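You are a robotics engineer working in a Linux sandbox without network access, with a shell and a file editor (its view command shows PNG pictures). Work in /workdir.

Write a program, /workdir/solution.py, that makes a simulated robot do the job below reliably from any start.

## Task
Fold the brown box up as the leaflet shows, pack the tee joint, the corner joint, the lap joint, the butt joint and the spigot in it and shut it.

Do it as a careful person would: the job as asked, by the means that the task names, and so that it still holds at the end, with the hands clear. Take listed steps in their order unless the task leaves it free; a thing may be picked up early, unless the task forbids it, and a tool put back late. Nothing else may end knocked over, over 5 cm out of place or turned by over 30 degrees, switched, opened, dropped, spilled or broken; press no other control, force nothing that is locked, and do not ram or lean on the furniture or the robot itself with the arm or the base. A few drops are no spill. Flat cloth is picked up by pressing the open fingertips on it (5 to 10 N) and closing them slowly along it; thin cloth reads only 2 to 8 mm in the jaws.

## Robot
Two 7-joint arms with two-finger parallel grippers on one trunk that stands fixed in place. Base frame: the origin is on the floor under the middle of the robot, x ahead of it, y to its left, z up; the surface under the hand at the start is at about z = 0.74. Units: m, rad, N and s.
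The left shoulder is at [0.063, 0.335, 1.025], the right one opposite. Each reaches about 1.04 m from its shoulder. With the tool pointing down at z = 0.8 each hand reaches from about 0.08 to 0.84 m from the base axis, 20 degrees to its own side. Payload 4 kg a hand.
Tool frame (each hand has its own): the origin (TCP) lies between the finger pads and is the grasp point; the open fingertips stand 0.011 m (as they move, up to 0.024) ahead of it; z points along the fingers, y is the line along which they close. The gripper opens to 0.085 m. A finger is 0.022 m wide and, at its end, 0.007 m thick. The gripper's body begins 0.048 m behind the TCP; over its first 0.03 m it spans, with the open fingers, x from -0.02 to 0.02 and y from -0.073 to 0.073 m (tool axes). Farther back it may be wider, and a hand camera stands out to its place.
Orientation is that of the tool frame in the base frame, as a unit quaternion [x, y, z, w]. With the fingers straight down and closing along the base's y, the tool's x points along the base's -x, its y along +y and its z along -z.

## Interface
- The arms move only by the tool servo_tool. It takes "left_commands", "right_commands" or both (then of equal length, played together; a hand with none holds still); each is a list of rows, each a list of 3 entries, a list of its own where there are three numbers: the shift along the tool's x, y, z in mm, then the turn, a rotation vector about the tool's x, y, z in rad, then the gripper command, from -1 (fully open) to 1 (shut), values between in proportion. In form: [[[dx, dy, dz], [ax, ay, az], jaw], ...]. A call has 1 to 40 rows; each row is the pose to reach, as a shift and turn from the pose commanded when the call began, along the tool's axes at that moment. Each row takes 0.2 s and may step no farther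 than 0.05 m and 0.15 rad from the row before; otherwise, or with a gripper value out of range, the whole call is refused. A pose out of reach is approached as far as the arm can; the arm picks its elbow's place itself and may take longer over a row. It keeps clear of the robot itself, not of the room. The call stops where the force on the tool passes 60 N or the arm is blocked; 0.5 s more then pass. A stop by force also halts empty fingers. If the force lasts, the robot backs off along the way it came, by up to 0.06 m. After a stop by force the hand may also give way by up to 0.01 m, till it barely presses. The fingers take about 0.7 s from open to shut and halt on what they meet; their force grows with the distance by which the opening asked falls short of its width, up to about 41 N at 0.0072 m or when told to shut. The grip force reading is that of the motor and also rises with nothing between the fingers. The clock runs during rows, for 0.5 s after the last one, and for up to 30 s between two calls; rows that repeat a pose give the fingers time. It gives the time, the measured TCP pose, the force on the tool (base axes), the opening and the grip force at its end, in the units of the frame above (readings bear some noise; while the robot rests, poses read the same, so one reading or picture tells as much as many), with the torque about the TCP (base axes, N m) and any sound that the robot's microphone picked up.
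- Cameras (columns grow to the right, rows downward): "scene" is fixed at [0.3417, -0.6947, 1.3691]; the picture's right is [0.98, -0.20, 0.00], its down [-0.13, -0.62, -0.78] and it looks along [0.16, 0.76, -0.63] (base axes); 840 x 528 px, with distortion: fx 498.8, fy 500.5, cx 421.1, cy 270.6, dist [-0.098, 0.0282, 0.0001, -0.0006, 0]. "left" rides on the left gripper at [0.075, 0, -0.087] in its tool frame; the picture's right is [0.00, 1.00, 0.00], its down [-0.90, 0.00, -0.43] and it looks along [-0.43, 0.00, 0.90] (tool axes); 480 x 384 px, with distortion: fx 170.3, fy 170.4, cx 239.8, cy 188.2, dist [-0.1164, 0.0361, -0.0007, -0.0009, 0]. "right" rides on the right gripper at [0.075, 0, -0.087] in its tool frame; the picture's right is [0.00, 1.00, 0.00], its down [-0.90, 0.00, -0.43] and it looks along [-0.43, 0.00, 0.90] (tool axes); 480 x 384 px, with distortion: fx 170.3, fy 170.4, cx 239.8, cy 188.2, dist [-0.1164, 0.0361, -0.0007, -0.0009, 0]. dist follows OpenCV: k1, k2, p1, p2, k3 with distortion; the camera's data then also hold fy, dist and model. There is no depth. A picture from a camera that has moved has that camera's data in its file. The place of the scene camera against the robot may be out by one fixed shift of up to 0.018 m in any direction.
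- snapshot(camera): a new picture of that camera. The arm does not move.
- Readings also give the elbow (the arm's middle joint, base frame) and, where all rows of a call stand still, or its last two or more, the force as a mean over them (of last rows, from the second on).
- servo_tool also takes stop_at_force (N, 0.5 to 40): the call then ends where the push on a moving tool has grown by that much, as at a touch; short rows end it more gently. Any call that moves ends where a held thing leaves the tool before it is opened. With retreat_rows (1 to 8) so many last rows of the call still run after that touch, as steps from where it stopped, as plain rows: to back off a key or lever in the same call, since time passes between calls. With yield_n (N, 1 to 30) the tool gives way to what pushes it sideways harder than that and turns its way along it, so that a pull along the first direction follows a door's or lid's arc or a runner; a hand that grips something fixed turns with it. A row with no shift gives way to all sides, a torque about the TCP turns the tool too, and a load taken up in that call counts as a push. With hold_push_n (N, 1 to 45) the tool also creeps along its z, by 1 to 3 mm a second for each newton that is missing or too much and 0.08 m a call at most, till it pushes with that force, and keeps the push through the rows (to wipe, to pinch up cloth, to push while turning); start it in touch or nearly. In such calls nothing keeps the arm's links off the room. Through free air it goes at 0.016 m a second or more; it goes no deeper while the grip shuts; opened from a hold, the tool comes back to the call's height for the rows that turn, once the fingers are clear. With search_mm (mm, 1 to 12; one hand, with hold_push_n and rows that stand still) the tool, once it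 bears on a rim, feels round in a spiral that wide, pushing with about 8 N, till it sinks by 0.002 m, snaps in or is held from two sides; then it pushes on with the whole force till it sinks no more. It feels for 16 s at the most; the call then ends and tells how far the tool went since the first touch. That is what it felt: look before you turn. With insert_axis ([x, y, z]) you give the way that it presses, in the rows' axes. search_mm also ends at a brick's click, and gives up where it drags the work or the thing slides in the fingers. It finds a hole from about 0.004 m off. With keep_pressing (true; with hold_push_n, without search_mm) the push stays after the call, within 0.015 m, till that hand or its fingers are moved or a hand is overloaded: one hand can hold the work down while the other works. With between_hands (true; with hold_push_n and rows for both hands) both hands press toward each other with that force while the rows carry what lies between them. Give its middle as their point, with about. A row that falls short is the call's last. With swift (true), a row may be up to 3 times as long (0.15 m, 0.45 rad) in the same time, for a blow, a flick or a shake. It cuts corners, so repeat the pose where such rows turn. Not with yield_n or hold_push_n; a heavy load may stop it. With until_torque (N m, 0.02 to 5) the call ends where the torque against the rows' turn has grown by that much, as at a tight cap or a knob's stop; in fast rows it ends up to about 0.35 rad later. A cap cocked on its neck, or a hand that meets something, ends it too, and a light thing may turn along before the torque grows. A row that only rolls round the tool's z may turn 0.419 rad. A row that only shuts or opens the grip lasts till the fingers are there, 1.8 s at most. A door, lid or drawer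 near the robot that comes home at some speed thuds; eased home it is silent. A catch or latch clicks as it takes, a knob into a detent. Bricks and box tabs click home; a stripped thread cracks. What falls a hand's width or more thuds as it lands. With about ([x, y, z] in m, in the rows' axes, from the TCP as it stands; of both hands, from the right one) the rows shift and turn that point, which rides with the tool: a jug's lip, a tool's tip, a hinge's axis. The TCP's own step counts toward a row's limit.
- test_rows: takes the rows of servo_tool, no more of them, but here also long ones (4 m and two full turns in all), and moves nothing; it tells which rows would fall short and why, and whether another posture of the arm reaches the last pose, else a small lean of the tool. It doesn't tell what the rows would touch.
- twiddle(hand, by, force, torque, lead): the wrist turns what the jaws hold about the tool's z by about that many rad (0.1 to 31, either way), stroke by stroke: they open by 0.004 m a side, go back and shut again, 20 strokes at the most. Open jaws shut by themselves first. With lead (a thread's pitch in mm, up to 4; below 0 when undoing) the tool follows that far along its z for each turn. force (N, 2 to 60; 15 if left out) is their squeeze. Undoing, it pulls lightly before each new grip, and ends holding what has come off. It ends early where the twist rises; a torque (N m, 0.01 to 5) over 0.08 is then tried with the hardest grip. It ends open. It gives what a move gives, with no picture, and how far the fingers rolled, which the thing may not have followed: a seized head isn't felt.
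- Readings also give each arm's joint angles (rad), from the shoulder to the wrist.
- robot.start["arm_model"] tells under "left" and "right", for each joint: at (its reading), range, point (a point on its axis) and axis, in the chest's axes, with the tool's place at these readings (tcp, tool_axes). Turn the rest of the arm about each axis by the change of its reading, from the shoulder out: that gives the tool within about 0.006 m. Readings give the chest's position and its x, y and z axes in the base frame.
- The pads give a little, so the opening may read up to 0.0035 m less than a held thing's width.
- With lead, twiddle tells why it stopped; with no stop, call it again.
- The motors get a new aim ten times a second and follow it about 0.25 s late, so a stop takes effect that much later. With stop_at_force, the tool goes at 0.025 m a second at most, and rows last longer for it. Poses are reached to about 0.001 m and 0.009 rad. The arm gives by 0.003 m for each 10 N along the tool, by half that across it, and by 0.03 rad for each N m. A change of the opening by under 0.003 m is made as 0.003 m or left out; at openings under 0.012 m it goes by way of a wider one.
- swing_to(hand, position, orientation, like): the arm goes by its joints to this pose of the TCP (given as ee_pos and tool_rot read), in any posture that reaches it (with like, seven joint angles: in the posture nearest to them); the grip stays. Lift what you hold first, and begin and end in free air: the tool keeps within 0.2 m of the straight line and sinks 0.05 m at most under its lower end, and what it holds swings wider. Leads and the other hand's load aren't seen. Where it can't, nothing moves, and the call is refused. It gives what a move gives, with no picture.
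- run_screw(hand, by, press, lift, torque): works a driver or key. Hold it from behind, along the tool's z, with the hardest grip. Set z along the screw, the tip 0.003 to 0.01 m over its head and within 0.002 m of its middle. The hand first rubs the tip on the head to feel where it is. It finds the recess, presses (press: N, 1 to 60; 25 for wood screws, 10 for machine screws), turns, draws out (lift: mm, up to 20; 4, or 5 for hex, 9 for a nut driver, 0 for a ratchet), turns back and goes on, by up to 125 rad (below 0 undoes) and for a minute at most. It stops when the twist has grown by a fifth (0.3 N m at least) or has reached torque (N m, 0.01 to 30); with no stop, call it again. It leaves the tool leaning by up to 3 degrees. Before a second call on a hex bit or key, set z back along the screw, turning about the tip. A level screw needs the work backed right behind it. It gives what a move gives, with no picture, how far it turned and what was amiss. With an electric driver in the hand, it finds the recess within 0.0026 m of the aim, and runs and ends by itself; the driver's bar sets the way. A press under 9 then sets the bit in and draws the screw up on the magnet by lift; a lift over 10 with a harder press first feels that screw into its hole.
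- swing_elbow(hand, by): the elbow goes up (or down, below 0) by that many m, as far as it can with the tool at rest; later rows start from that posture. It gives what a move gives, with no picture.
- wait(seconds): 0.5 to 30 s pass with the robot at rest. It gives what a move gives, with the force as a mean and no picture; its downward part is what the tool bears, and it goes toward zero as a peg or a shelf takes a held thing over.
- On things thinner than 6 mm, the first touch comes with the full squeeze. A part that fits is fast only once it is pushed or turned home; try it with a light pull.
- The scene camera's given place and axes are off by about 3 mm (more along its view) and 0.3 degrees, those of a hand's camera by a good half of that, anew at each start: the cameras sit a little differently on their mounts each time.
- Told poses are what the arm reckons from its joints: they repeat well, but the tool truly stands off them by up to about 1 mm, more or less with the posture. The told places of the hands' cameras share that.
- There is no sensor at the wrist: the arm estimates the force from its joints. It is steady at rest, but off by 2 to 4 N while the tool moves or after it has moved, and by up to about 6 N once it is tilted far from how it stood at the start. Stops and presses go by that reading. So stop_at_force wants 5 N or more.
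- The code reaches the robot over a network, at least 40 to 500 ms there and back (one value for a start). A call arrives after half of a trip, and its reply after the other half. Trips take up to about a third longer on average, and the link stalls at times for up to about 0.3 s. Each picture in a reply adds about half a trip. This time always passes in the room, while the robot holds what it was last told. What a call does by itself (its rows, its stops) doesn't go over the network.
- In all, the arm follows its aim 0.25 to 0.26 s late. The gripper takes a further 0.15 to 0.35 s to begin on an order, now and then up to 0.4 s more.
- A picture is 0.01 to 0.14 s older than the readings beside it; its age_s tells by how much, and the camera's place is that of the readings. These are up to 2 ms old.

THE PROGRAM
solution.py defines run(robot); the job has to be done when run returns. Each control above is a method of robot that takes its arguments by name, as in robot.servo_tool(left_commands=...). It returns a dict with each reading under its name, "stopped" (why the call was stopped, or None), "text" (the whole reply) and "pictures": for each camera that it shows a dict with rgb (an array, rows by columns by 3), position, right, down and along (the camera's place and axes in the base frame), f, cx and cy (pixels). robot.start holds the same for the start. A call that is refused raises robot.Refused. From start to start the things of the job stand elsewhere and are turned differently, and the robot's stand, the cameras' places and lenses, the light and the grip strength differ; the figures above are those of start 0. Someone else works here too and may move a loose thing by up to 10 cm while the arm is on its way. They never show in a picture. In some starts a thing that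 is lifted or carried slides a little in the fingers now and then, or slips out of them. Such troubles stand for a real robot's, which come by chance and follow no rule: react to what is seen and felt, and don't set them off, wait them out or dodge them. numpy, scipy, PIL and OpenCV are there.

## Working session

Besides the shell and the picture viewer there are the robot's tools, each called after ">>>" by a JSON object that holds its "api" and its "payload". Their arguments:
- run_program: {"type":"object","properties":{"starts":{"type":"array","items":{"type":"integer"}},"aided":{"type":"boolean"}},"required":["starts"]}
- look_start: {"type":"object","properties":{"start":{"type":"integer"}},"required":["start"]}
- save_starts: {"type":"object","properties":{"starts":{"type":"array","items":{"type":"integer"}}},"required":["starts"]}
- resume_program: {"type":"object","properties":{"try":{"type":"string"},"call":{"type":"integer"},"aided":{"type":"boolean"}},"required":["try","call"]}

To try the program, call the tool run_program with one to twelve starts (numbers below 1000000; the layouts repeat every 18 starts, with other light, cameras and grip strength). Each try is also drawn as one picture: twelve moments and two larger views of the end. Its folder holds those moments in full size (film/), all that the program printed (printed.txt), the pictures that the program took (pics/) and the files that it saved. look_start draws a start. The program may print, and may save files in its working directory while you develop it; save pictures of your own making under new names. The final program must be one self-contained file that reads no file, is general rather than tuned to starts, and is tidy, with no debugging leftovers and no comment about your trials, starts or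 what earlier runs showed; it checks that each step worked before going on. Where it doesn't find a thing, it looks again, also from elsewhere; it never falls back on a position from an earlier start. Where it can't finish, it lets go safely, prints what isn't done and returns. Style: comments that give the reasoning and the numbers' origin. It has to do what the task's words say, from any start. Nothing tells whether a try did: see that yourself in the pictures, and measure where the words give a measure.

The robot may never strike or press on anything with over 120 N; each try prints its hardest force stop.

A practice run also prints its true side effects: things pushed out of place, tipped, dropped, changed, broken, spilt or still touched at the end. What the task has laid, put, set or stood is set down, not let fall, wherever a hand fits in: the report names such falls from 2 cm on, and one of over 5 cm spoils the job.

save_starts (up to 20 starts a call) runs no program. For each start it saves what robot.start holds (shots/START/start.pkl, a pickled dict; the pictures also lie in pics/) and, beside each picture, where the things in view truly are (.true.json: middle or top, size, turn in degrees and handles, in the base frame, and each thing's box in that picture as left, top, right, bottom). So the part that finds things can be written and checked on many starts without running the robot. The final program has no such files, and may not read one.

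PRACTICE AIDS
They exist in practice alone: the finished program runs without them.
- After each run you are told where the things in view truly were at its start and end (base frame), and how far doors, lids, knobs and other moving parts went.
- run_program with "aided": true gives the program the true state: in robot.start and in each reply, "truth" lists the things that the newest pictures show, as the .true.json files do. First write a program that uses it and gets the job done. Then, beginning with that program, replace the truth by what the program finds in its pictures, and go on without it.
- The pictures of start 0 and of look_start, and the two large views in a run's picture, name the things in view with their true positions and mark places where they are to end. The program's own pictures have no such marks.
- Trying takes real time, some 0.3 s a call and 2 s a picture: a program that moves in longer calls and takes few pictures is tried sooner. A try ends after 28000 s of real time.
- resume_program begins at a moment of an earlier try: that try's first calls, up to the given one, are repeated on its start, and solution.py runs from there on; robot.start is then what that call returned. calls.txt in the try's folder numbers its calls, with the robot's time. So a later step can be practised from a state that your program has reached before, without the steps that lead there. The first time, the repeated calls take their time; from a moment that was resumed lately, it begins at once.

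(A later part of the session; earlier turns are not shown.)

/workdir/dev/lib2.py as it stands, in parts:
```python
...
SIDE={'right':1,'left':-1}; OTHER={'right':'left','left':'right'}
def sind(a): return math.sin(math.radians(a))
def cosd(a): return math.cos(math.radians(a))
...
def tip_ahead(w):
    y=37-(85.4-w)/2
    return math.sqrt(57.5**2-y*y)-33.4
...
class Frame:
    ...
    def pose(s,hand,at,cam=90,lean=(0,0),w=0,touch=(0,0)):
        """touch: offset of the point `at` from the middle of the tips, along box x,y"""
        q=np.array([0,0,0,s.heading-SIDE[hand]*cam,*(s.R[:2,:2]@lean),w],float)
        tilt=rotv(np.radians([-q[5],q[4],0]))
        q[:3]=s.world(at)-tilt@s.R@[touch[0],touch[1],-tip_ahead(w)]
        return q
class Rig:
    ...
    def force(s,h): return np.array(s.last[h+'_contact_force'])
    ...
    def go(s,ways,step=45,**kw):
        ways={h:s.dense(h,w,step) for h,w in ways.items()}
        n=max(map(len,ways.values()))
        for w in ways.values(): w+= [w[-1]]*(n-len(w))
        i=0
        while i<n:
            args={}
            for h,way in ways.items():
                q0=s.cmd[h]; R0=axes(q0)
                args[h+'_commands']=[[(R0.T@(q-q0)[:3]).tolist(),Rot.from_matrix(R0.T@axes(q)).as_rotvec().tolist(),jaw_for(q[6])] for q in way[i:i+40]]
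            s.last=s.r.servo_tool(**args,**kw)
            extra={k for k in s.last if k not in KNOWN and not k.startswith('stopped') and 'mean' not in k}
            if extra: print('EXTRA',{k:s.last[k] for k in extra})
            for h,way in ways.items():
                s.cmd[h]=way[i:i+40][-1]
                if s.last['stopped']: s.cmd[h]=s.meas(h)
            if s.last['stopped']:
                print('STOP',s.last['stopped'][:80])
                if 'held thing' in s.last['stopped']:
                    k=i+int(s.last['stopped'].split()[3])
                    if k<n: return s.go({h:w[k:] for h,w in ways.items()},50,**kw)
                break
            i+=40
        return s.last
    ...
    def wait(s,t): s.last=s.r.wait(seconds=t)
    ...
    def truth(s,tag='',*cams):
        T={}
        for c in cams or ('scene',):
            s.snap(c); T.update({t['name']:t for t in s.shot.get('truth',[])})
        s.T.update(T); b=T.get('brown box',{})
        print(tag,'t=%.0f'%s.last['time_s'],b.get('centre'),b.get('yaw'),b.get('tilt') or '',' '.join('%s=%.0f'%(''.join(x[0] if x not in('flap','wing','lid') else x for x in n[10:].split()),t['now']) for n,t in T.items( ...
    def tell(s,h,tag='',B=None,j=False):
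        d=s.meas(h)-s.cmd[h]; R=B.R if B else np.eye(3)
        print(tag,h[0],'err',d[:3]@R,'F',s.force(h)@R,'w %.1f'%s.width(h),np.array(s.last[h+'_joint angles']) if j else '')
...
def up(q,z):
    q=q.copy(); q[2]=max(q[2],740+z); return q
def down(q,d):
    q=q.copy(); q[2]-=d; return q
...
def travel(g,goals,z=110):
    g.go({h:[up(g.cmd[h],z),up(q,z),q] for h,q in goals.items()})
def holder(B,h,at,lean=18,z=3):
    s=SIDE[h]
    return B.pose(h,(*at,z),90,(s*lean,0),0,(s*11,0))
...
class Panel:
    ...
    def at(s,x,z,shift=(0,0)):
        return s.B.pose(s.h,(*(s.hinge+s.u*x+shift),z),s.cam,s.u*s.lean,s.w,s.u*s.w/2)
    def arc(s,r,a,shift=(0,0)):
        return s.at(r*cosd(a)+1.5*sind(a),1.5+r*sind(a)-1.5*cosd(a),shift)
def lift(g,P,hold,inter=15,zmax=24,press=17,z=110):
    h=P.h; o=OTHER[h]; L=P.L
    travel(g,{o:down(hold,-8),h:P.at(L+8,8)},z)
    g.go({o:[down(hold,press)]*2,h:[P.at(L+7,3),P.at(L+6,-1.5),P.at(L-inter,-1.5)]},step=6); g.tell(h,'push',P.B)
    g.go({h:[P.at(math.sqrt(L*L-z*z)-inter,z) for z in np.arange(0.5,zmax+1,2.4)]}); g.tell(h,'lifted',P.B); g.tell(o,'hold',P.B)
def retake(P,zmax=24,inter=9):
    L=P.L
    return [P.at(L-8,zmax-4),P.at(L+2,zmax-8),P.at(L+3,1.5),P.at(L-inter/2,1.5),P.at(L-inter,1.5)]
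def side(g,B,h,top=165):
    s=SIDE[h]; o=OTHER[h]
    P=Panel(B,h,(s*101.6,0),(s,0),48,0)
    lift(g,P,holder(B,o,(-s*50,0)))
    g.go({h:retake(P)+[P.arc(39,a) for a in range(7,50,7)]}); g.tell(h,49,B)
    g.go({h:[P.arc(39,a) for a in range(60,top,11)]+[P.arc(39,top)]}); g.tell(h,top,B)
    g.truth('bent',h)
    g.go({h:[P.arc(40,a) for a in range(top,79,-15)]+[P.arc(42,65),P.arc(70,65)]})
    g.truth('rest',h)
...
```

```bash
cd /workdir/dev; python3 - <<'EOF'
s=open('lib2.py').read()
a=s.index("def side(g")
s=s[:a]+'''def side(g,B,h,top=152,dwell=6):
    s=SIDE[h]; o=OTHER[h]
    P=Panel(B,h,(s*101.6,0),(s,0),48,0)
    lift(g,P,holder(B,o,(-s*50,0)))
    g.go({h:retake(P)+[P.arc(39,a) for a in range(7,50,7)]+[P.arc(39,a) for a in range(60,top,13)]+[P.arc(39,top)]}); g.tell(h,top,B)
    g.wait(dwell)
    g.go({h:[P.arc(40,a) for a in range(top-20,79,-20)]+[P.arc(42,65),P.arc(70,65)]})
    g.truth('rest',h)
def ear(g,B,h,e):
    s=SIDE[h]
    E=lambda x,y,z=9: B.pose(h,(s*x,e*y,z),90)
    travel(g,{h:E(142,112)},z=75)
    g.go({h:[E(120,112),E(100,112),E(82,111),E(68,104),E(57,90),E(52,72),E(54,54),E(62,40),E(73,32),E(84,29),E(84,29)]},step=20); g.tell(h,'ear',B)
    g.truth('bent',h)
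    g.go({h:[E(70,32),E(55,38,30),E(50,40,70)]})
def ears(g,B):
    for h in ('left','right'):
        if h=='right':
            hold=holder(B,'left',(-30,0))
            travel(g,{'left':down(hold,-8),'right':B.pose('right',(150,-110,90))},z=75); g.go({'left':[down(hold,9)]},step=6)
        for e in (-1,1): ear(g,B,h,e)
def front_up(g,B):
    h='right'
    P=Panel(B,h,(20,-71.7),(0,-1),99.5,90)
    lift(g,P,holder(B,'left',(-25,35)),inter=10,zmax=55,press=14,z=80)
    g.go({h:[P.at(88,48),P.at(102,36),P.at(103,4),P.at(93,4)]+[P.arc(90,a) for a in range(5,90,6)]}); g.tell(h,'up',B)
    g.truth('up','left')
    g.go({h:[P.arc(90,a) for a in (70,55,40)]+[P.at(100,70)]})
    g.truth('rest','left')
def roll(g,B):
    h='right'
    def Q(yp,z,w): return B.pose(h,(30,yp,z),90,(0,0),w,(0,w/2))
    w=52
    g.go({h:[Q(-150,110,w),Q(-170,100,w),Q(-170,52,w)]})
    g.go({h:[Q(-71.7-14.5-100*cosd(a),100*sind(a)-20,w) for a in range(45,91,9)]},step=20); g.tell(h,'90',B); g.truth('90','left')
    g.go({h:[Q(-76,80,w),Q(-66,77,w),Q(-56,73,w)]},step=8); g.tell(h,'45',B); g.truth('45','left')
    g.go({h:[Q(-48,62,w),Q(-44,51,w),Q(-44,42,w)]},step=8); g.tell(h,'horiz',B); g.truth('horiz','left')
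    g.go({h:[Q(-44,38,44),Q(-44,34,36),Q(-44,30,30),Q(-44,25,30),Q(-44,22,30)]},step=8); g.tell(h,'down',B); g.truth('down','left')
    g.go({h:[Q(-73.5+w,20,w) for w in (26,22,18,14,14)]},step=8); g.tell(h,'14',B); g.truth('14','left')
    g.go({h:[B.pose(h,(30,-68.4,20+tip_ahead(9)-tip_ahead(0)),90)]*5}); g.tell(h,'shut',B); g.truth('shut','left')
    g.go({h:[B.pose(h,(30,-68.4,20),90,w=30)]*4+[B.pose(h,(30,-68.4,100),90,w=30)]}); g.truth('free','left','right')
'''
open('lib2.py','w').write(s)
EOF
cat > e8.py <<'EOF'
def run(robot):
    g=Rig(robot); B=Frame(449.5,0,0)
    side(g,B,'right',dwell=5); side(g,B,'left',dwell=12)
    ears(g,B)
    g.truth('ears','left','right')
    front_up(g,B)
    roll(g,B)
EOF
cat lib2.py e8.py > ../solution.py
```

```text
(no output)
```

>>> {"api": "resume_program", "payload": {"try": "013_start0", "call": 22, "aided": true}}

```text
start 0: the program ran to its end; ended at 167 s after 57 calls; force stops 0; side effects: sample box is still touched; picture: runs/018_start0/film.png
truly, at the start (base frame, m): brown box middle [0.466, 0.001, 0.741], turned -76.0 degrees; tee joint middle [0.466, 0.426, 0.75], turned 27.0 degrees; brown box inside top [0.468, 0.001, 0.743], turned -76.0 degrees; corner joint middle [0.557, 0.215, 0.75], turned -56.0 degrees; lap joint middle [0.472, 0.324, 0.748], turned 4.0 degrees; butt joint middle [0.445, -0.354, 0.747], turned -83.0 degrees; spigot middle [0.453, -0.209, 0.75], turned -157.0 degrees; brown box right side middle [0.497, -0.121, 0.741], turned to 0.0 degrees (shut 90.0, open 0.0); brown box right back ear middle [0.589, -0.097, 0.741], turned to 0.0 degrees (shut 90.0, open 0.0); brown box right front ear middle [0.402, -0.145, 0.741], turned to -0.0 degrees (shut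 90.0, open 0.0); brown box back wall middle [0.559, 0.024, 0.741], turned to -0.0 degrees (shut 90.0, open 0.0); brown box right lid wing middle [0.678, -0.064, 0.741], turned to 0.0 degrees (shut 90.0, open 0.0); brown box front wall middle [0.373, -0.023, 0.741], turned to -0.0 degrees (shut 90.0, open 0.0); brown box wall top middle [0.347, -0.029, 0.741], turned to -0.0 degrees (shut 90.0, open 0.0); brown box lid middle [0.647, 0.046, 0.741], turned to -0.0 degrees (shut 90.0, open 0.0); brown box inner wall middle [0.321, -0.036, 0.741], turned to -0.0 degrees (shut 90.0, open 0.0)
truly, at the end (base frame, m): brown box middle [0.453, -0.001, 0.741], turned -89.0 degrees; tee joint middle [0.466, 0.426, 0.75], turned 27.0 degrees; brown box inside top [0.455, -0.001, 0.743], turned -89.0 degrees; corner joint middle [0.6, 0.33, 0.75], turned -56.0 degrees; lap joint middle [0.472, 0.324, 0.748], turned 4.0 degrees; butt joint middle [0.445, -0.354, 0.747], turned -83.0 degrees; spigot middle [0.56, -0.33, 0.75], turned -157.0 degrees; brown box left back ear middle [0.52, 0.079, 0.77], turned to 89.9 degrees (shut 90.0, open 0.0); brown box inner wall middle [0.352, -0.002, 0.809], turned to 1.5 degrees (shut 90.0, open 0.0); brown box back wall middle [0.549, 0.0, 0.742], turned to 0.1 degrees (shut 90.0, open 0.0); brown box left side middle [0.452, 0.105, 0.765], turned to 79.6 degrees (shut 90.0, open 0.0); brown box wall top middle [0.352, -0.002, 0.783], turned to 39.3 degrees (shut 90.0, open 0.0); brown box right front ear middle [0.385, -0.078, 0.77], turned to 89.2 degrees (shut 90.0, open 0.0); brown box right back ear middle [0.521, -0.079, 0.77], turned to 92.4 degrees (shut 90.0, open 0.0); brown box front wall middle [0.366, -0.002, 0.76], turned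 to 51.3 degrees (shut 90.0, open 0.0); brown box left front ear middle [0.384, 0.076, 0.77], turned to 89.7 degrees (shut 90.0, open 0.0)
truly, parts that move: brown box right side turns from 90 (shut) to 0 (open) degrees: 0 at the start, -0.1 to 143.5 on the way, 80.2 at the end; brown box right back ear turns from 90 (shut) to 0 (open) degrees: 0 at the start, -20.3 to 172 on the way, 92.4 at the end; brown box right front ear turns from 90 (shut) to 0 (open) degrees: -0 at the start, -20.4 to 171.4 on the way, 89.2 at the end; brown box back wall turns from 90 (shut) to 0 (open) degrees: -0 at the start, -0.1 to 0.2 on the way, 0.1 at the end; brown box right lid wing turns from 90 (shut) to 0 (open) degrees: 0 at the start, 0 to 0 on the way, 0 at the end; brown box front wall turns from 90 (shut) to 0 (open) degrees: -0 at the start, -0 to 94.5 on the way, 51.3 at the end; brown box wall top turns from 90 (shut) to 0 (open) degrees: -0 at the start, -0 to 71.9 on the way, 39.3 at the end; brown box lid turns from 90 (shut) to 0 (open) degrees: -0 at the start, -0.2 to -0 on the way, -0.2 at the end
.1  8.4] w 40.8 
rest t=73 [0.449, 0.0, 0.741] -90.0  rs=83 rbe=-7 rfe=-7
push l err [-12.2  -0.3   1.3] F [-19.   -0.4   6.9] w 42.3 
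lifted l err [-11.6  -0.3   0.7] F [-16.4  -1.2   5. ] w 42.0 
hold r err [ 0.2 -0.2 15.4] F [ 4.6 -6.8 33.7] w 0.0 
152 l err [-3.5 -0.8  4.2] F [-7.2 -1.8 11.9] w 40.8 
rest t=101 [0.45, 0.0, 0.741] -90.0  rs=83 ls=86 rbe=-7 rfe=-7 lfe=-9 lbe=-9
ear l err [ 0.1 -1.5 -0.4] F [ 1.8  0.7 -0.5] w 0.0 
bent t=108 [0.45, 0.0, 0.741] -90.0  lfe=172 ls=82 rs=83 rbe=-7 rfe=-7 lbe=-9
ear l err [-0.4 -1.4 -0.8] F [ 2.6 -0.2  0.8] w 0.0 
bent t=115 [0.45, 0.0, 0.741] -90.0  lbe=172 ls=80 rs=83 lfe=90 rbe=-7 rfe=-7
ear r err [ 0.2 -0.4 -0.9] F [-2.3  0.3 -0.3] w 0.0 
bent t=124 [0.45, 0.0, 0.741] -90.0  rfe=171 rs=79 ls=80 lfe=90 lbe=90 rbe=-7
ear r err [ 0.4 -0.8 -0.9] F [-1.2  1.2  2. ] w 0.0 
bent t=132 [0.45, 0.0, 0.741] -90.0  rbe=172 rs=79 ls=80 lfe=90 lbe=90 rfe=89
ears t=133 [0.45, 0.0, 0.741] -90.0  rbe=93 ls=80 lfe=90 lbe=90 rs=78 rfe=89
push r err [ 0.3 -8.4 -0.3] F [ -1.1 -10.7   2.2] w 41.7 
lifted r err [ 1.4 -4.7 -1. ] F [ 1.5 -3.6  1.8] w 40.8 
hold l err [-0.1  1.2 13.5] F [-3.6 -5.1 26.5] w 0.0 
up r err [ 0.3 -0.  -0. ] F [-0.9  0.3  0.2] w 39.9 
up t=148 [0.453, -0.001, 0.741] -89.0  iw=7 lbe=90 wt=7 ls=80 fw=80 rfe=89 rbe=92 lfe=90 rs=78
rest t=149 [0.453, -0.001, 0.741] -89.0  iw=1 lbe=90 wt=1 ls=80 fw=38 rbe=92 lfe=90 rfe=89 rs=78
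90 r err [ 0.7 -1.3  0. ] F [-1.4 -0.6 -1.1] w 51.6 
90 t=153 [0.453, -0.001, 0.741] -89.0  iw=4 lbe=90 wt=5 ls=80 fw=83 rfe=89 rbe=92 lfe=90 rs=78
45 r err [ 0.1 -0.7  2. ] F [-1.4 -1.1  5.5] w 52.5 
45 t=155 [0.453, -0.001, 0.741] -89.0  iw=11 wt=14 lbe=90 fw=94 rfe=112 ls=79 lfe=119 rbe=92 rs=77
horiz r err [-1.   1.7  5.5] F [ 0.   1.3 12.8] w 55.5 
horiz t=158 [0.453, -0.001, 0.741] -89.0  wt=32 iw=13 fw=94 rfe=105 lbe=90 ls=74 rbe=92 lfe=103 rs=76
down r err [-1.2  2.4 13.7] F [ 2.2 -1.3 26.9] w 41.1 
down t=160 [0.453, -0.001, 0.741] -89.0  wt=53 iw=14 fw=88 rfe=101 lbe=90 ls=76 rs=78 rbe=92 lfe=103
14 r err [-1.2  1.8  9.9] F [ 2.4 -1.  21.5] w 42.9 
14 t=162 [0.453, -0.001, 0.741] -89.0  wt=67 iw=14 fw=77 rfe=92 lbe=90 ls=78 rbe=92 lfe=94 rs=80
shut r err [-1.1 -0.1  8.8] F [ 0.9 -2.2 18.4] w 42.9 
shut t=164 [0.453, -0.001, 0.741] -89.0  wt=72 iw=14 fw=73 rfe=90 lbe=90 ls=79 rbe=92 lfe=92 rs=80
STOP stopped in row 6 (right hand): the held thing left the tool; the commanded pose 
free t=167 [0.453, -0.001, 0.741] -89.0  lbe=90 iw=2 ls=80 wt=39 rfe=89 rbe=92 fw=51 lfe=90 rs=80
```

```bash
cd /workdir/runs/018_start0; ls pics | grep png | tail -10; python3 -c "
from PIL import Image
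import glob
f=sorted(glob.glob('pics/*_left.png'))[-7:-1]
W=Image.new('RGB',(1440,800))
for i,p in enumerate(f): W.paste(Image.open(p).convert('RGB').crop((0,20,240,220)).resize((480,400),Image.LANCZOS) if 0 else Image.open(p).convert('RGB').crop((240,100,480,300)).resize((480,400),Image.LANCZOS),(480*(i%3),400*(i//3)))
W.save('/tmp/a.png')
W=Image.new('RGB',(1440,768))
for i,p in enumerate(f): W.paste(Image.open(p).convert('RGB'),(480*(i%3),384*(i//3)))
W.save('/tmp/b.png')
"
```

```text
083_left.png
085_left.png
089_left.png
091_left.png
093_left.png
096_left.png
098_left.png
100_left.png
102_left.png
103_right.png
```

View /tmp/b.png

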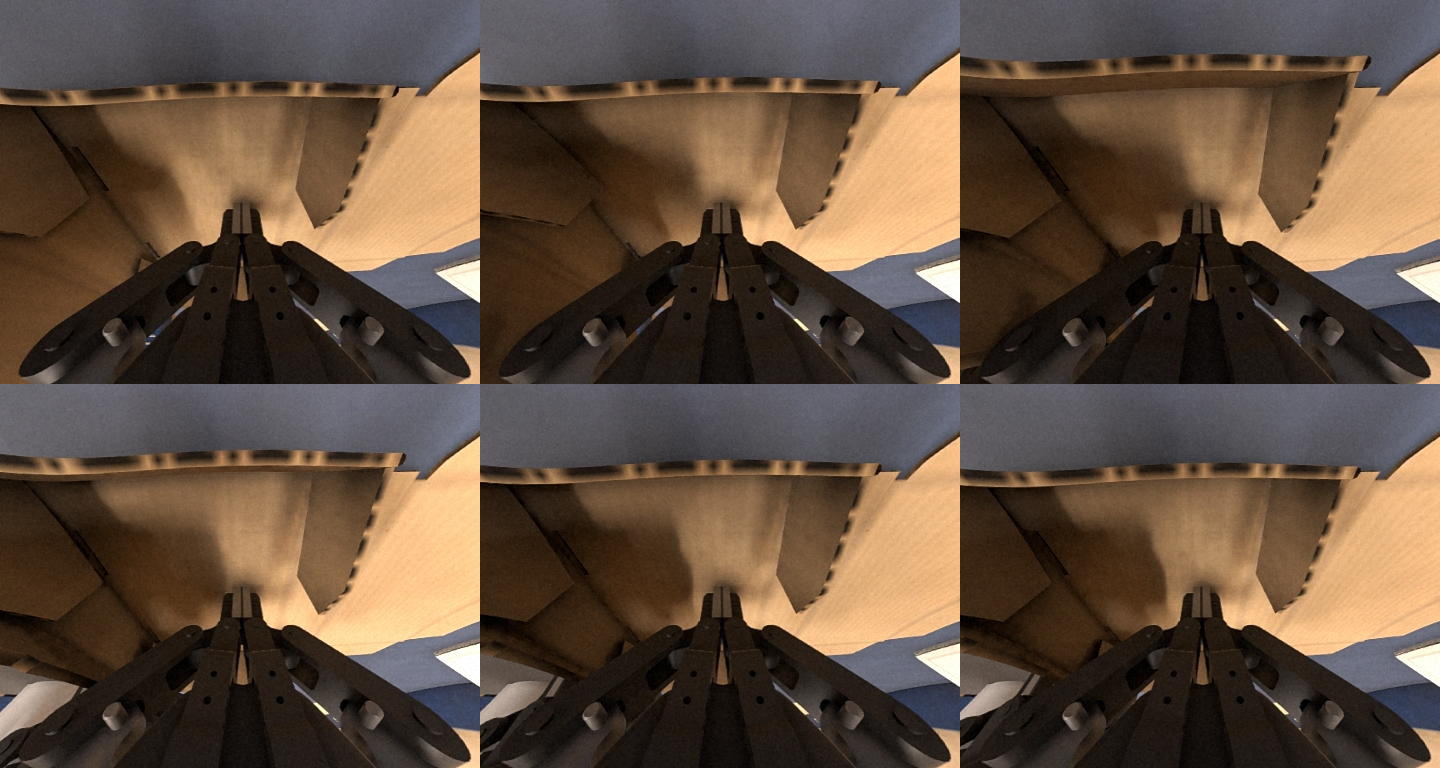

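```bash
cd /workdir/runs/018_start0; ls film; python3 -c "
from PIL import Image
import glob
f=sorted(glob.glob('film/*.png'))
a=Image.open(f[-1]).convert('RGB'); print(a.size)
W=Image.new('RGB',(1400,640))
W.paste(a.crop((200,120,400,320)).resize((640,640),Image.LANCZOS),(0,0))
W.paste(Image.open('pics/103_right.png').convert('RGB').resize((760,608),Image.LANCZOS),(640,0))
W.save('/tmp/a.png')
"; sed -n '56,90p' calls.txt | tr '\n' ';'
```

```text
00_46s.png
01_52s.png
02_65s.png
03_71s.png
04_87s.png
05_99s.png
06_112s.png
07_118s.png
08_133s.png
09_143s.png
10_160s.png
11_167s.png
(640, 400)
56 133.7 s snapshot;57 136.1 s servo_tool;58 137.8 s servo_tool;59 143.3 s servo_tool;60 147.8 s servo_tool;61 147.9 s snapshot;62 149.4 s servo_tool;63 149.5 s snapshot;64 151.2 s servo_tool;65 153.0 s servo_tool;66 153.2 s snapshot;67 155.1 s servo_tool;68 155.4 s snapshot;69 157.9 s servo_tool;70 158.1 s snapshot;71 159.8 s servo_tool;72 159.9 s snapshot;73 161.8 s servo_tool;74 161.9 s snapshot;75 163.6 s servo_tool;76 163.8 s snapshot;77 166.9 s servo_tool;78 167.1 s snapshot;79 167.2 s snapshot;
```

View /tmp/a.png

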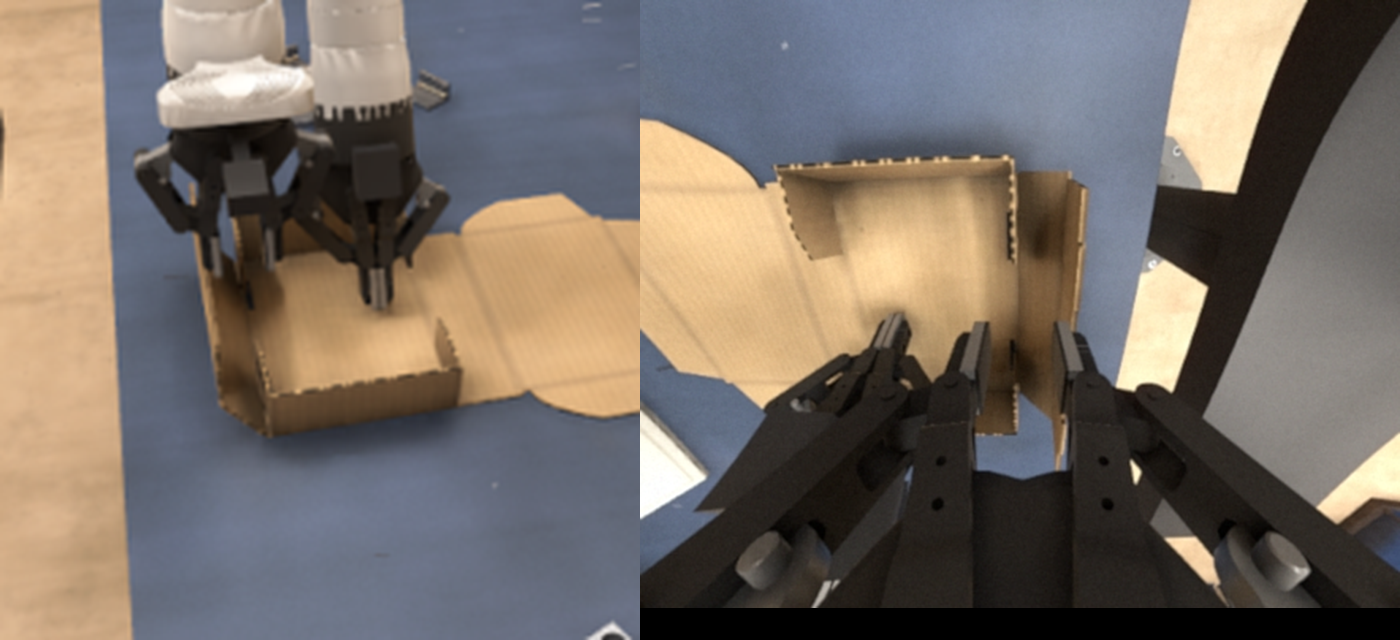

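```bash
cd /workdir/dev; python3 - <<'EOF'
s=open('lib2.py').read()
a=s.index("def roll(g")
s=s[:a]+'''def roll(g,B):
    h='right'; o='left'
    Q=lambda y,z: B.pose(h,(52,y,z),90,(6,0))
    g.go({h:[Q(-150,110),Q(-170,100),Q(-170,52)]+[Q(-71.7-9-100*cosd(a),100*sind(a)-16) for a in range(45,91,9)]},step=25)
    g.go({h:[Q(-70,82),Q(-60,79),Q(-51,74)]},step=8); g.tell(h,'45',B); g.truth('45',h)
    g.go({h:[Q(-41,63),Q(-36,51),Q(-35,42)]},step=8); g.tell(h,'horiz',B); g.truth('horiz',h)
    g.go({h:[Q(-37,32)]},step=8); g.tell(h,'down',B); g.truth('down',h)
    def S(yp,z,w): return B.pose(o,(-56,yp,z),90,(0,0),w,(0,w/2))
    g.go({o:[up(g.cmd[o],90),S(-42,75,55),S(-42,50,55),S(-42,30,50)]}); g.tell(o,'straddle',B); g.truth('straddle',o,'scene')
    g.go({o:[S(-42,26,44),S(-42,24,38),S(-42,22,32)]+[S(-73.5+w,20,w) for w in (27,22,17,14,14)]},step=8); g.tell(o,'14',B); g.truth('14',o)
    g.go({o:[B.pose(o,(-56,-68.4,20),90)]*5}); g.tell(o,'shut',B); g.truth('shut',o)
    g.go({h:[Q(-30,40),Q(-20,100)],o:[B.pose(o,(-56,-68.4,20),90,w=30)]*4+[B.pose(o,(-56,-68.4,100),90,w=30)]}); g.truth('free','left','right')
'''
open('lib2.py','w').write(s)
EOF
cat > e8.py <<'EOF'
def run(robot):
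    g=Rig(robot); B=Frame(453,-1,0.8)
    roll(g,B)
EOF
cat lib2.py e8.py > ../solution.py
```

```text
(no output)
```

>>> {"api": "resume_program", "payload": {"try": "018_start0", "call": 62, "aided": true}}

```text
start 0: the program ran to its end; ended at 169 s after 17 calls; force stops 2, the hardest at 68 N; side effects: sample box inner is still touched; picture: runs/019_start0/film.png
truly, at the start (base frame, m): brown box middle [0.466, 0.001, 0.741], turned -76.0 degrees; tee joint middle [0.466, 0.426, 0.75], turned 27.0 degrees; brown box inside top [0.468, 0.001, 0.743], turned -76.0 degrees; corner joint middle [0.557, 0.215, 0.75], turned -56.0 degrees; lap joint middle [0.472, 0.324, 0.748], turned 4.0 degrees; butt joint middle [0.445, -0.354, 0.747], turned -83.0 degrees; spigot middle [0.453, -0.209, 0.75], turned -157.0 degrees; brown box right side middle [0.497, -0.121, 0.741], turned to 0.0 degrees (shut 90.0, open 0.0); brown box right back ear middle [0.589, -0.097, 0.741], turned to 0.0 degrees (shut 90.0, open 0.0); brown box right front ear middle [0.402, -0.145, 0.741], turned to -0.0 degrees (shut 90.0, open 0.0); brown box back wall middle [0.559, 0.024, 0.741], turned to -0.0 degrees (shut 90.0, open 0.0); brown box right lid wing middle [0.678, -0.064, 0.741], turned to 0.0 degrees (shut 90.0, open 0.0); brown box front wall middle [0.373, -0.023, 0.741], turned to -0.0 degrees (shut 90.0, open 0.0); brown box wall top middle [0.347, -0.029, 0.741], turned to -0.0 degrees (shut 90.0, open 0.0); brown box lid middle [0.647, 0.046, 0.741], turned to -0.0 degrees (shut 90.0, open 0.0); brown box inner wall middle [0.321, -0.036, 0.741], turned to -0.0 degrees (shut 90.0, open 0.0)
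truly, at the end (base frame, m): brown box middle [0.471, 0.05, 0.746], turned -37.0 degrees; brown box inside top [0.473, 0.051, 0.747], turned -37.0 degrees; corner joint middle [0.588, 0.354, 0.75], turned -67.0 degrees; butt joint middle [0.445, -0.354, 0.747], turned -83.0 degrees; spigot middle [0.56, -0.33, 0.75], turned -157.0 degrees; brown box inner wall middle [0.418, -0.02, 0.826], turned to 2.4 degrees (shut 90.0, open 0.0); brown box wall top middle [0.42, -0.018, 0.799], turned to 7.8 degrees (shut 90.0, open 0.0); brown box left front ear middle [0.368, 0.042, 0.778], turned to 85.2 degrees (shut 90.0, open 0.0); brown box front wall middle [0.424, -0.012, 0.773], turned to 71.2 degrees (shut 90.0, open 0.0); brown box right front ear middle [0.497, -0.054, 0.783], turned to 88.5 degrees (shut 90.0, open 0.0); brown box left side middle [0.388, 0.115, 0.77], turned to 79.7 degrees (shut 90.0, open 0.0); brown box left back ear middle [0.451, 0.154, 0.771], turned to 88.8 degrees (shut 90.0, open 0.0); brown box right side middle [0.56, -0.017, 0.768], turned to 67.4 degrees (shut 90.0, open 0.0); brown box back wall middle [0.53, 0.126, 0.742], turned to 1.9 degrees (shut 90.0, open 0.0); brown box right back ear middle [0.582, 0.053, 0.775], turned to 91.1 degrees (shut 90.0, open 0.0); brown box left lid wing middle [0.495, 0.27, 0.742], turned to 1.0 degrees (shut 90.0, open 0.0)
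truly, parts that move: brown box right side turns from 90 (shut) to 0 (open) degrees: 0 at the start, -0.1 to 143.5 on the way, 67.4 at the end; brown box right back ear turns from 90 (shut) to 0 (open) degrees: 0 at the start, -20.3 to 172 on the way, 91.1 at the end; brown box right front ear turns from 90 (shut) to 0 (open) degrees: -0 at the start, -20.4 to 171.4 on the way, 88.5 at the end; brown box back wall turns from 90 (shut) to 0 (open) degrees: -0 at the start, -0.1 to 1.9 on the way, 1.9 at the end; brown box right lid wing turns from 90 (shut) to 0 (open) degrees: 0 at the start, 0 to 0 on the way, 0 at the end; brown box front wall turns from 90 (shut) to 0 (open) degrees: -0 at the start, -0 to 105.8 on the way, 71.2 at the end; brown box wall top turns from 90 (shut) to 0 (open) degrees: -0 at the start, -0 to 17.3 on the way, 7.8 at the end; brown box lid turns from 90 (shut) to 0 (open) degrees: -0 at the start, -0.1 to -0 on the way, 0 at the end
45 r err [-0.8 -0.6  0.9] F [ 0.3 -2.6  3.7] w 0.0 
45 t=154 [0.453, -0.001, 0.741] -89.0  iw=13 lbe=90 wt=17 rfe=147 fw=100 ls=72 rs=76 lfe=136 rbe=92
EXTRA {'stops so far': '1, the hardest at 66 N'}
STOP stopped in row 6 (right hand): the force on the tool passed its limit at 66 N (t
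horiz r err [0. 0. 0.] F [ 0.4 -1.8  4.7] w 0.0 
horiz t=156 [0.459, -0.001, 0.741] -88.0  iw=8 wt=14 lbe=90 rfe=142 fw=104 ls=69 lfe=142 rs=69 rbe=92
EXTRA {'stops so far': '2, the hardest at 68 N'}
STOP stopped in row 6 (right hand): the force on the tool passed its limit at 68 N (t
down r err [0. 0. 0.] F [ 2.5 -2.1  1.3] w 0.0 
down t=158 [0.464, -0.002, 0.741] -87.0  iw=4 wt=10 rfe=140 lbe=90 fw=106 ls=64 lfe=140 rs=64 rbe=92
EXTRA {'stops so far': '2, the hardest at 68 N'}
straddle l err [2.2 6.5 9.6] F [ 1.5 -4.5 21.7] w 53.1 
straddle t=161 [0.465, 0.06, 0.741] -43.0  iw=4 lfe=97 wt=8 fw=64 ls=92 rfe=89 lbe=89 rs=67 rbe=91
EXTRA {'stops so far': '2, the hardest at 68 N'}
14 l err [-0.   7.3  0. ] F [-0.2  1.2  0.5] w 13.5 
14 t=164 [0.463, 0.058, 0.742] -43.0  lfe=86 iw=2 wt=6 fw=68 ls=84 rfe=89 lbe=89 rs=67 rbe=91
EXTRA {'stops so far': '2, the hardest at 68 N'}
shut l err [-0.3  8.1  0.3] F [-0.3  0.7  1.4] w 0.0 
shut t=166 [0.463, 0.058, 0.741] -43.0  lfe=86 iw=2 wt=6 fw=68 ls=84 rfe=89 lbe=89 rs=67 rbe=91
EXTRA {'stops so far': '2, the hardest at 68 N'}
free t=168 [0.471, 0.05, 0.746] -37.0 3 iw=2 wt=8 lfe=85 fw=71 rfe=88 ls=80 lbe=89 rs=67 bw=2 rbe=91 llidwing=1
```

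```bash
cd /workdir/dev; python3 - <<'EOF'
s=open('lib2.py').read()
s=s.replace("and 'mean' not in k}","and 'mean' not in k and k!='stops so far'}")
a=s.index("def roll(g")
s=s[:a]+'''def kink(g,B,x=12):
    h='right'
    O=lambda z,w: B.pose(h,(x,-73.2,z),90,(0,0),w,(0,-w/2))
    def G(al,ga,w=0,d=21):
        q=B.pose(h,(x,-71.7-48*cosd(al)-d*cosd(ga),1.5+48*sind(al)+d*sind(ga)),90,(0,ga-90),3 if w==0 else w); q[6]=w; return q
    g.go({h:[O(88,34),O(82,26),O(76,18),O(71,10),O(70.5,6),G(90,90),G(90,90),G(90,90)]}); g.tell(h,'pinched',B); g.truth('pinched',h)
    for k0,k1 in ((1,5),(5,9),(9,13)):
        g.go({h:[G(90-82*k/12,90+25*k/12) for k in range(k0,k1)]}); g.tell(h,'swing',B); g.truth('swung',h)
    g.wait(2)
    g.go({h:[G(20,105),G(30,95),G(35,90),G(35,90,40),G(35,90,40),G(35,90,40,60)]}); g.truth('let go',h)
def roll(g,B):
    h='right'; o='left'
    Q=lambda y,z: B.pose(h,(52,y,z),90,(6,0))
    g.go({h:[Q(-140,110),Q(-140,55)]})
    g.go({h:[Q(-115,62),Q(-100,70),Q(-82,74),Q(-66,73)]},step=12); g.tell(h,'45',B); g.truth('45',h)
    g.go({h:[Q(-50,66),Q(-40,56)]},step=8); g.tell(h,'horiz',B); g.truth('horiz',h)
    if g.force(h)[2]>25: return
    g.go({h:[Q(-36,46),Q(-36,38)]},step=8); g.tell(h,'down',B); g.truth('down',h)
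    if g.force(h)[2]>35 or g.last['stopped']: return
    def S(yp,z,w): return B.pose(o,(-56,yp,z),90,(0,0),w,(0,w/2))
    g.go({o:[up(g.cmd[o],90),S(-42,75,60),S(-42,50,60),S(-42,34,55)]}); g.tell(o,'straddle',B); g.truth('straddle',o,'scene')
    g.go({o:[S(-42,30,46),S(-42,26,38),S(-42,22,32)]+[S(-73.5+w,20,w) for w in (27,22,17,14,14)]},step=8); g.tell(o,'14',B); g.truth('14',o)
    g.go({o:[B.pose(o,(-56,-68.4,20),90)]*5}); g.tell(o,'shut',B); g.truth('shut',o)
    g.go({h:[Q(-30,40),Q(-20,100)],o:[B.pose(o,(-56,-68.4,20),90,w=30)]*4+[B.pose(o,(-56,-68.4,100),90,w=30)]}); g.truth('free','left','right')
'''
open('lib2.py','w').write(s)
EOF
cat > e8.py <<'EOF'
def run(robot):
    g=Rig(robot); B=Frame(453,-1,0.8)
    g.cmd['left'][2]-=0
    kink(g,B,20)
    roll(g,B)
EOF
cat lib2.py e8.py > ../solution.py
```

```text
(no output)
```

>>> {"api": "resume_program", "payload": {"try": "018_start0", "call": 60, "aided": true}}

```text
start 0: the program ran to its end; ended at 180 s after 28 calls; force stops 0; side effects: sample box front is still touched; sample box inner is still touched; picture: runs/020_start0/film.png
truly, at the start (base frame, m): brown box middle [0.466, 0.001, 0.741], turned -76.0 degrees; tee joint middle [0.466, 0.426, 0.75], turned 27.0 degrees; brown box inside top [0.468, 0.001, 0.743], turned -76.0 degrees; corner joint middle [0.557, 0.215, 0.75], turned -56.0 degrees; lap joint middle [0.472, 0.324, 0.748], turned 4.0 degrees; butt joint middle [0.445, -0.354, 0.747], turned -83.0 degrees; spigot middle [0.453, -0.209, 0.75], turned -157.0 degrees; brown box right side middle [0.497, -0.121, 0.741], turned to 0.0 degrees (shut 90.0, open 0.0); brown box right back ear middle [0.589, -0.097, 0.741], turned to 0.0 degrees (shut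 90.0, open 0.0); brown box right front ear middle [0.402, -0.145, 0.741], turned to -0.0 degrees (shut 90.0, open 0.0); brown box back wall middle [0.559, 0.024, 0.741], turned to -0.0 degrees (shut 90.0, open 0.0); brown box right lid wing middle [0.678, -0.064, 0.741], turned to 0.0 degrees (shut 90.0, open 0.0); brown box front wall middle [0.373, -0.023, 0.741], turned to -0.0 degrees (shut 90.0, open 0.0); brown box wall top middle [0.347, -0.029, 0.741], turned to -0.0 degrees (shut 90.0, open 0.0); brown box lid middle [0.647, 0.046, 0.741], turned to -0.0 degrees (shut 90.0, open 0.0); brown box inner wall middle [0.321, -0.036, 0.741], turned to -0.0 degrees (shut 90.0, open 0.0)
truly, at the end (base frame, m): brown box middle [0.441, 0.003, 0.798], turned -89.0 degrees; corner joint middle [0.6, 0.33, 0.75], turned -56.0 degrees; butt joint middle [0.445, -0.354, 0.747], turned -83.0 degrees; spigot middle [0.56, -0.33, 0.75], turned -157.0 degrees; brown box left front ear middle [0.373, 0.063, 0.848], turned to 89.5 degrees (shut 90.0, open 0.0); brown box inner wall middle [0.386, -0.009, 0.833], turned to 116.3 degrees (shut 90.0, open 0.0); brown box front wall middle [0.371, -0.006, 0.825], turned to 89.0 degrees (shut 90.0, open 0.0); brown box wall top middle [0.374, -0.014, 0.851], turned to 35.7 degrees (shut 90.0, open 0.0); brown box left side middle [0.441, 0.094, 0.851], turned to 87.3 degrees (shut 90.0, open 0.0); brown box right front ear middle [0.375, -0.077, 0.804], turned to 89.5 degrees (shut 90.0, open 0.0); brown box right side middle [0.443, -0.102, 0.79], turned to 87.3 degrees (shut 90.0, open 0.0); brown box right back ear middle [0.51, -0.074, 0.794], turned to 92.1 degrees (shut 90.0, open 0.0); brown box left back ear middle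 [0.51, 0.07, 0.839], turned to 89.4 degrees (shut 90.0, open 0.0); brown box back wall middle [0.536, 0.006, 0.791], turned to 0.0 degrees (shut 90.0, open 0.0); brown box lid middle [0.626, 0.009, 0.785], turned to 0.1 degrees (shut 90.0, open 0.0); brown box right lid wing middle [0.63, -0.101, 0.751], turned to 0.1 degrees (shut 90.0, open 0.0)
truly, parts that move: brown box right side turns from 90 (shut) to 0 (open) degrees: 0 at the start, -0.1 to 143.5 on the way, 87.3 at the end; brown box right back ear turns from 90 (shut) to 0 (open) degrees: 0 at the start, -20.3 to 172 on the way, 92.1 at the end; brown box right front ear turns from 90 (shut) to 0 (open) degrees: -0 at the start, -20.4 to 171.4 on the way, 89.5 at the end; brown box back wall turns from 90 (shut) to 0 (open) degrees: -0 at the start, -0.1 to 0.2 on the way, 0 at the end; brown box right lid wing turns from 90 (shut) to 0 (open) degrees: 0 at the start, 0 to 0.1 on the way, 0.1 at the end; brown box front wall turns from 90 (shut) to 0 (open) degrees: -0 at the start, -0 to 91.1 on the way, 89 at the end; brown box wall top turns from 90 (shut) to 0 (open) degrees: -0 at the start, -0 to 35.7 on the way, 35.7 at the end; brown box lid turns from 90 (shut) to 0 (open) degrees: -0 at the start, -0 to 0.1 on the way, 0.1 at the end
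pinched r err [-0.2 -0.8 -0.9] F [-1.7 -0.8  2.3] w 2.7 
pinched t=150 [0.453, -0.001, 0.741] -89.0  wt=1 lbe=90 fw=89 rfe=90 ls=80 rbe=92 lfe=90 rs=78
swing r err [-0.3  1.2  1.1] F [0.7 2.3 2.6] w 2.7 
swung t=152 [0.453, -0.001, 0.741] -89.0  iw=15 wt=14 lbe=90 fw=68 rfe=89 ls=80 rbe=92 lfe=90 rs=78
swing r err [-0.2 -2.9  2.3] F [ 1.8 -1.8  6.9] w 2.7 
swung t=153 [0.453, -0.001, 0.741] -89.0  iw=51 wt=14 fw=42 lbe=90 rfe=89 ls=80 rbe=92 lfe=90 rs=78
swing r err [-0.3 -7.4  1.5] F [ 0.5 -6.8  7.4] w 3.3 
swung t=155 [0.453, -0.001, 0.741] -89.0  iw=89 wt=12 fw=15 lbe=90 rfe=89 ls=80 lfe=90 rbe=92 rs=78
let go t=160 [0.453, -0.001, 0.741] -89.0  iw=49 lbe=90 wt=1 ls=80 fw=38 rbe=92 rfe=89 lfe=90 rs=78
45 r err [ 0.4 -0.4 -0.7] F [-0.2 -2.   2. ] w 0.0 
45 t=164 [0.453, -0.001, 0.741] -89.0  iw=57 lbe=90 rfe=89 wt=3 fw=81 ls=80 rbe=92 rs=78 lfe=90
horiz r err [-0.1 -0.8  2. ] F [-1.8 -2.1  6.9] w 0.0 
horiz t=166 [0.453, -0.001, 0.741] -89.0  iw=82 rfe=92 lbe=90 wt=8 fw=91 rs=78 ls=80 rbe=92 lfe=93
down r err [-1.4  1.2 13.3] F [ 1.3 -5.8 28.2] w 0.0 
down t=168 [0.453, -0.001, 0.741] -89.0  iw=92 rfe=92 lbe=90 wt=9 rs=79 fw=91 ls=80 rbe=92 lfe=94
straddle l err [  0.5   1.  -10.8] F [0.1 3.8 6.4] w 59.1 
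straddle t=170 [0.433, -0.002, 0.741] -89.0  lfe=90 iw=108 wt=11 fw=90 rs=82 rfe=90 ls=82 rbe=92 lbe=90
14 l err [ 0.5 -3.6 -5.1] F [-1.6 -6.4 19.8] w 55.2 
14 t=173 [0.433, -0.002, 0.741] -89.0  lfe=90 iw=116 wt=13 fw=90 rs=83 rfe=90 ls=84 rbe=92 lbe=90
shut l err [ 0.7 -5.1 -5.4] F [-3.6 -8.9 22. ] w 47.7 
shut t=176 [0.433, -0.002, 0.741] -89.0  lfe=90 iw=120 wt=25 fw=90 rs=85 rfe=90 ls=85 rbe=92 lbe=90
free t=180 [0.441, 0.003, 0.798] -89.0 18 lfe=90 iw=116 fw=89 wt=36 ls=87 rfe=90 rs=87 rbe=92 lbe=89
```

```bash
cd /workdir/runs/020_start0; ls pics | grep png | tail -10 | tr '\n' ' '; python3 -c "
from PIL import Image
import glob
f=sorted(glob.glob('pics/*.png'))[-8:-2]
W=Image.new('RGB',(1440,768))
for i,p in enumerate(f):
    a=Image.open(p).convert('RGB')
    if 'scene' in p: a=a.crop((250,170,490,362)).resize((480,384),Image.LANCZOS)
    W.paste(a,(480*(i%3),384*(i//3)))
W.save('/tmp/b.png')
"
```

```text
096_right.png 099_right.png 101_right.png 103_right.png 106_left.png 107_scene.png 109_left.png 111_left.png 114_left.png 115_right.png 
```

View /tmp/b.png

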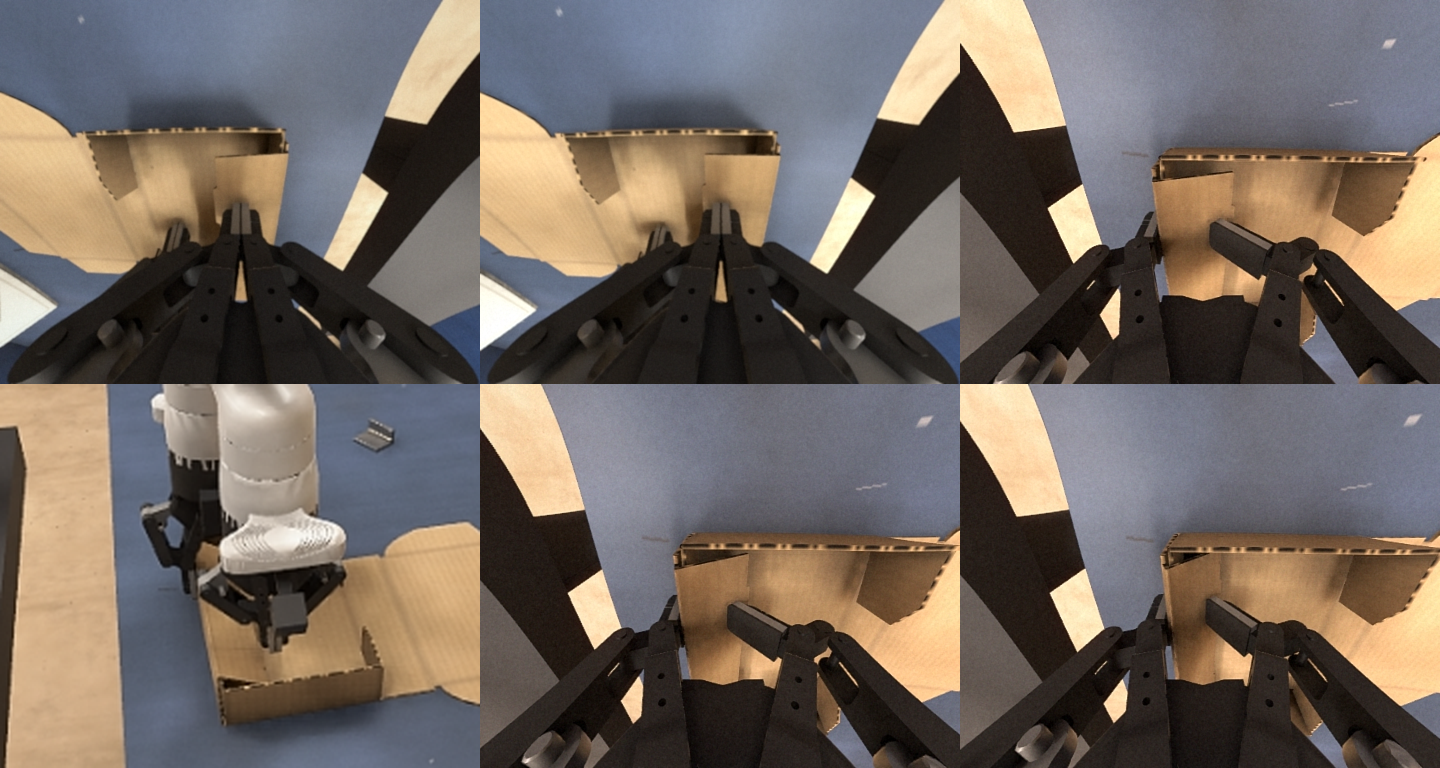

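```bash
cd /workdir/dev; cat > e9.py <<'EOF'
def run(robot):
    g=Rig(robot); B=Frame(449.5,0,0)
    h='right'; s=1; o='left'
    P=Panel(B,h,(s*101.6,0),(s,0),48,0)
    lift(g,P,holder(B,o,(-s*50,0)))
    top=158
    g.go({h:retake(P)+[P.arc(39,a) for a in range(7,50,7)]+[P.arc(39,a) for a in range(60,top,13)]+[P.arc(39,top)]}); g.tell(h,top,B)
    for k,dw in enumerate((15,15,30,30)):
        t0=time.time(); g.wait(dw); g.tell(h,'%.0f'%(time.time()-t0),B)
        g.go({h:[P.arc(40,a) for a in range(top-20,59,-20)]+[P.arc(42,60)]*3})
        g.truth('rest',h)
        if k==3: break
        g.go({h:[P.arc(39,a) for a in range(80,top,20)]+[P.arc(39,top)]})
    g.wait(30); g.truth('later',h)
EOF
cat lib2.py e9.py > ../solution.py
```

```text
(no output)
```

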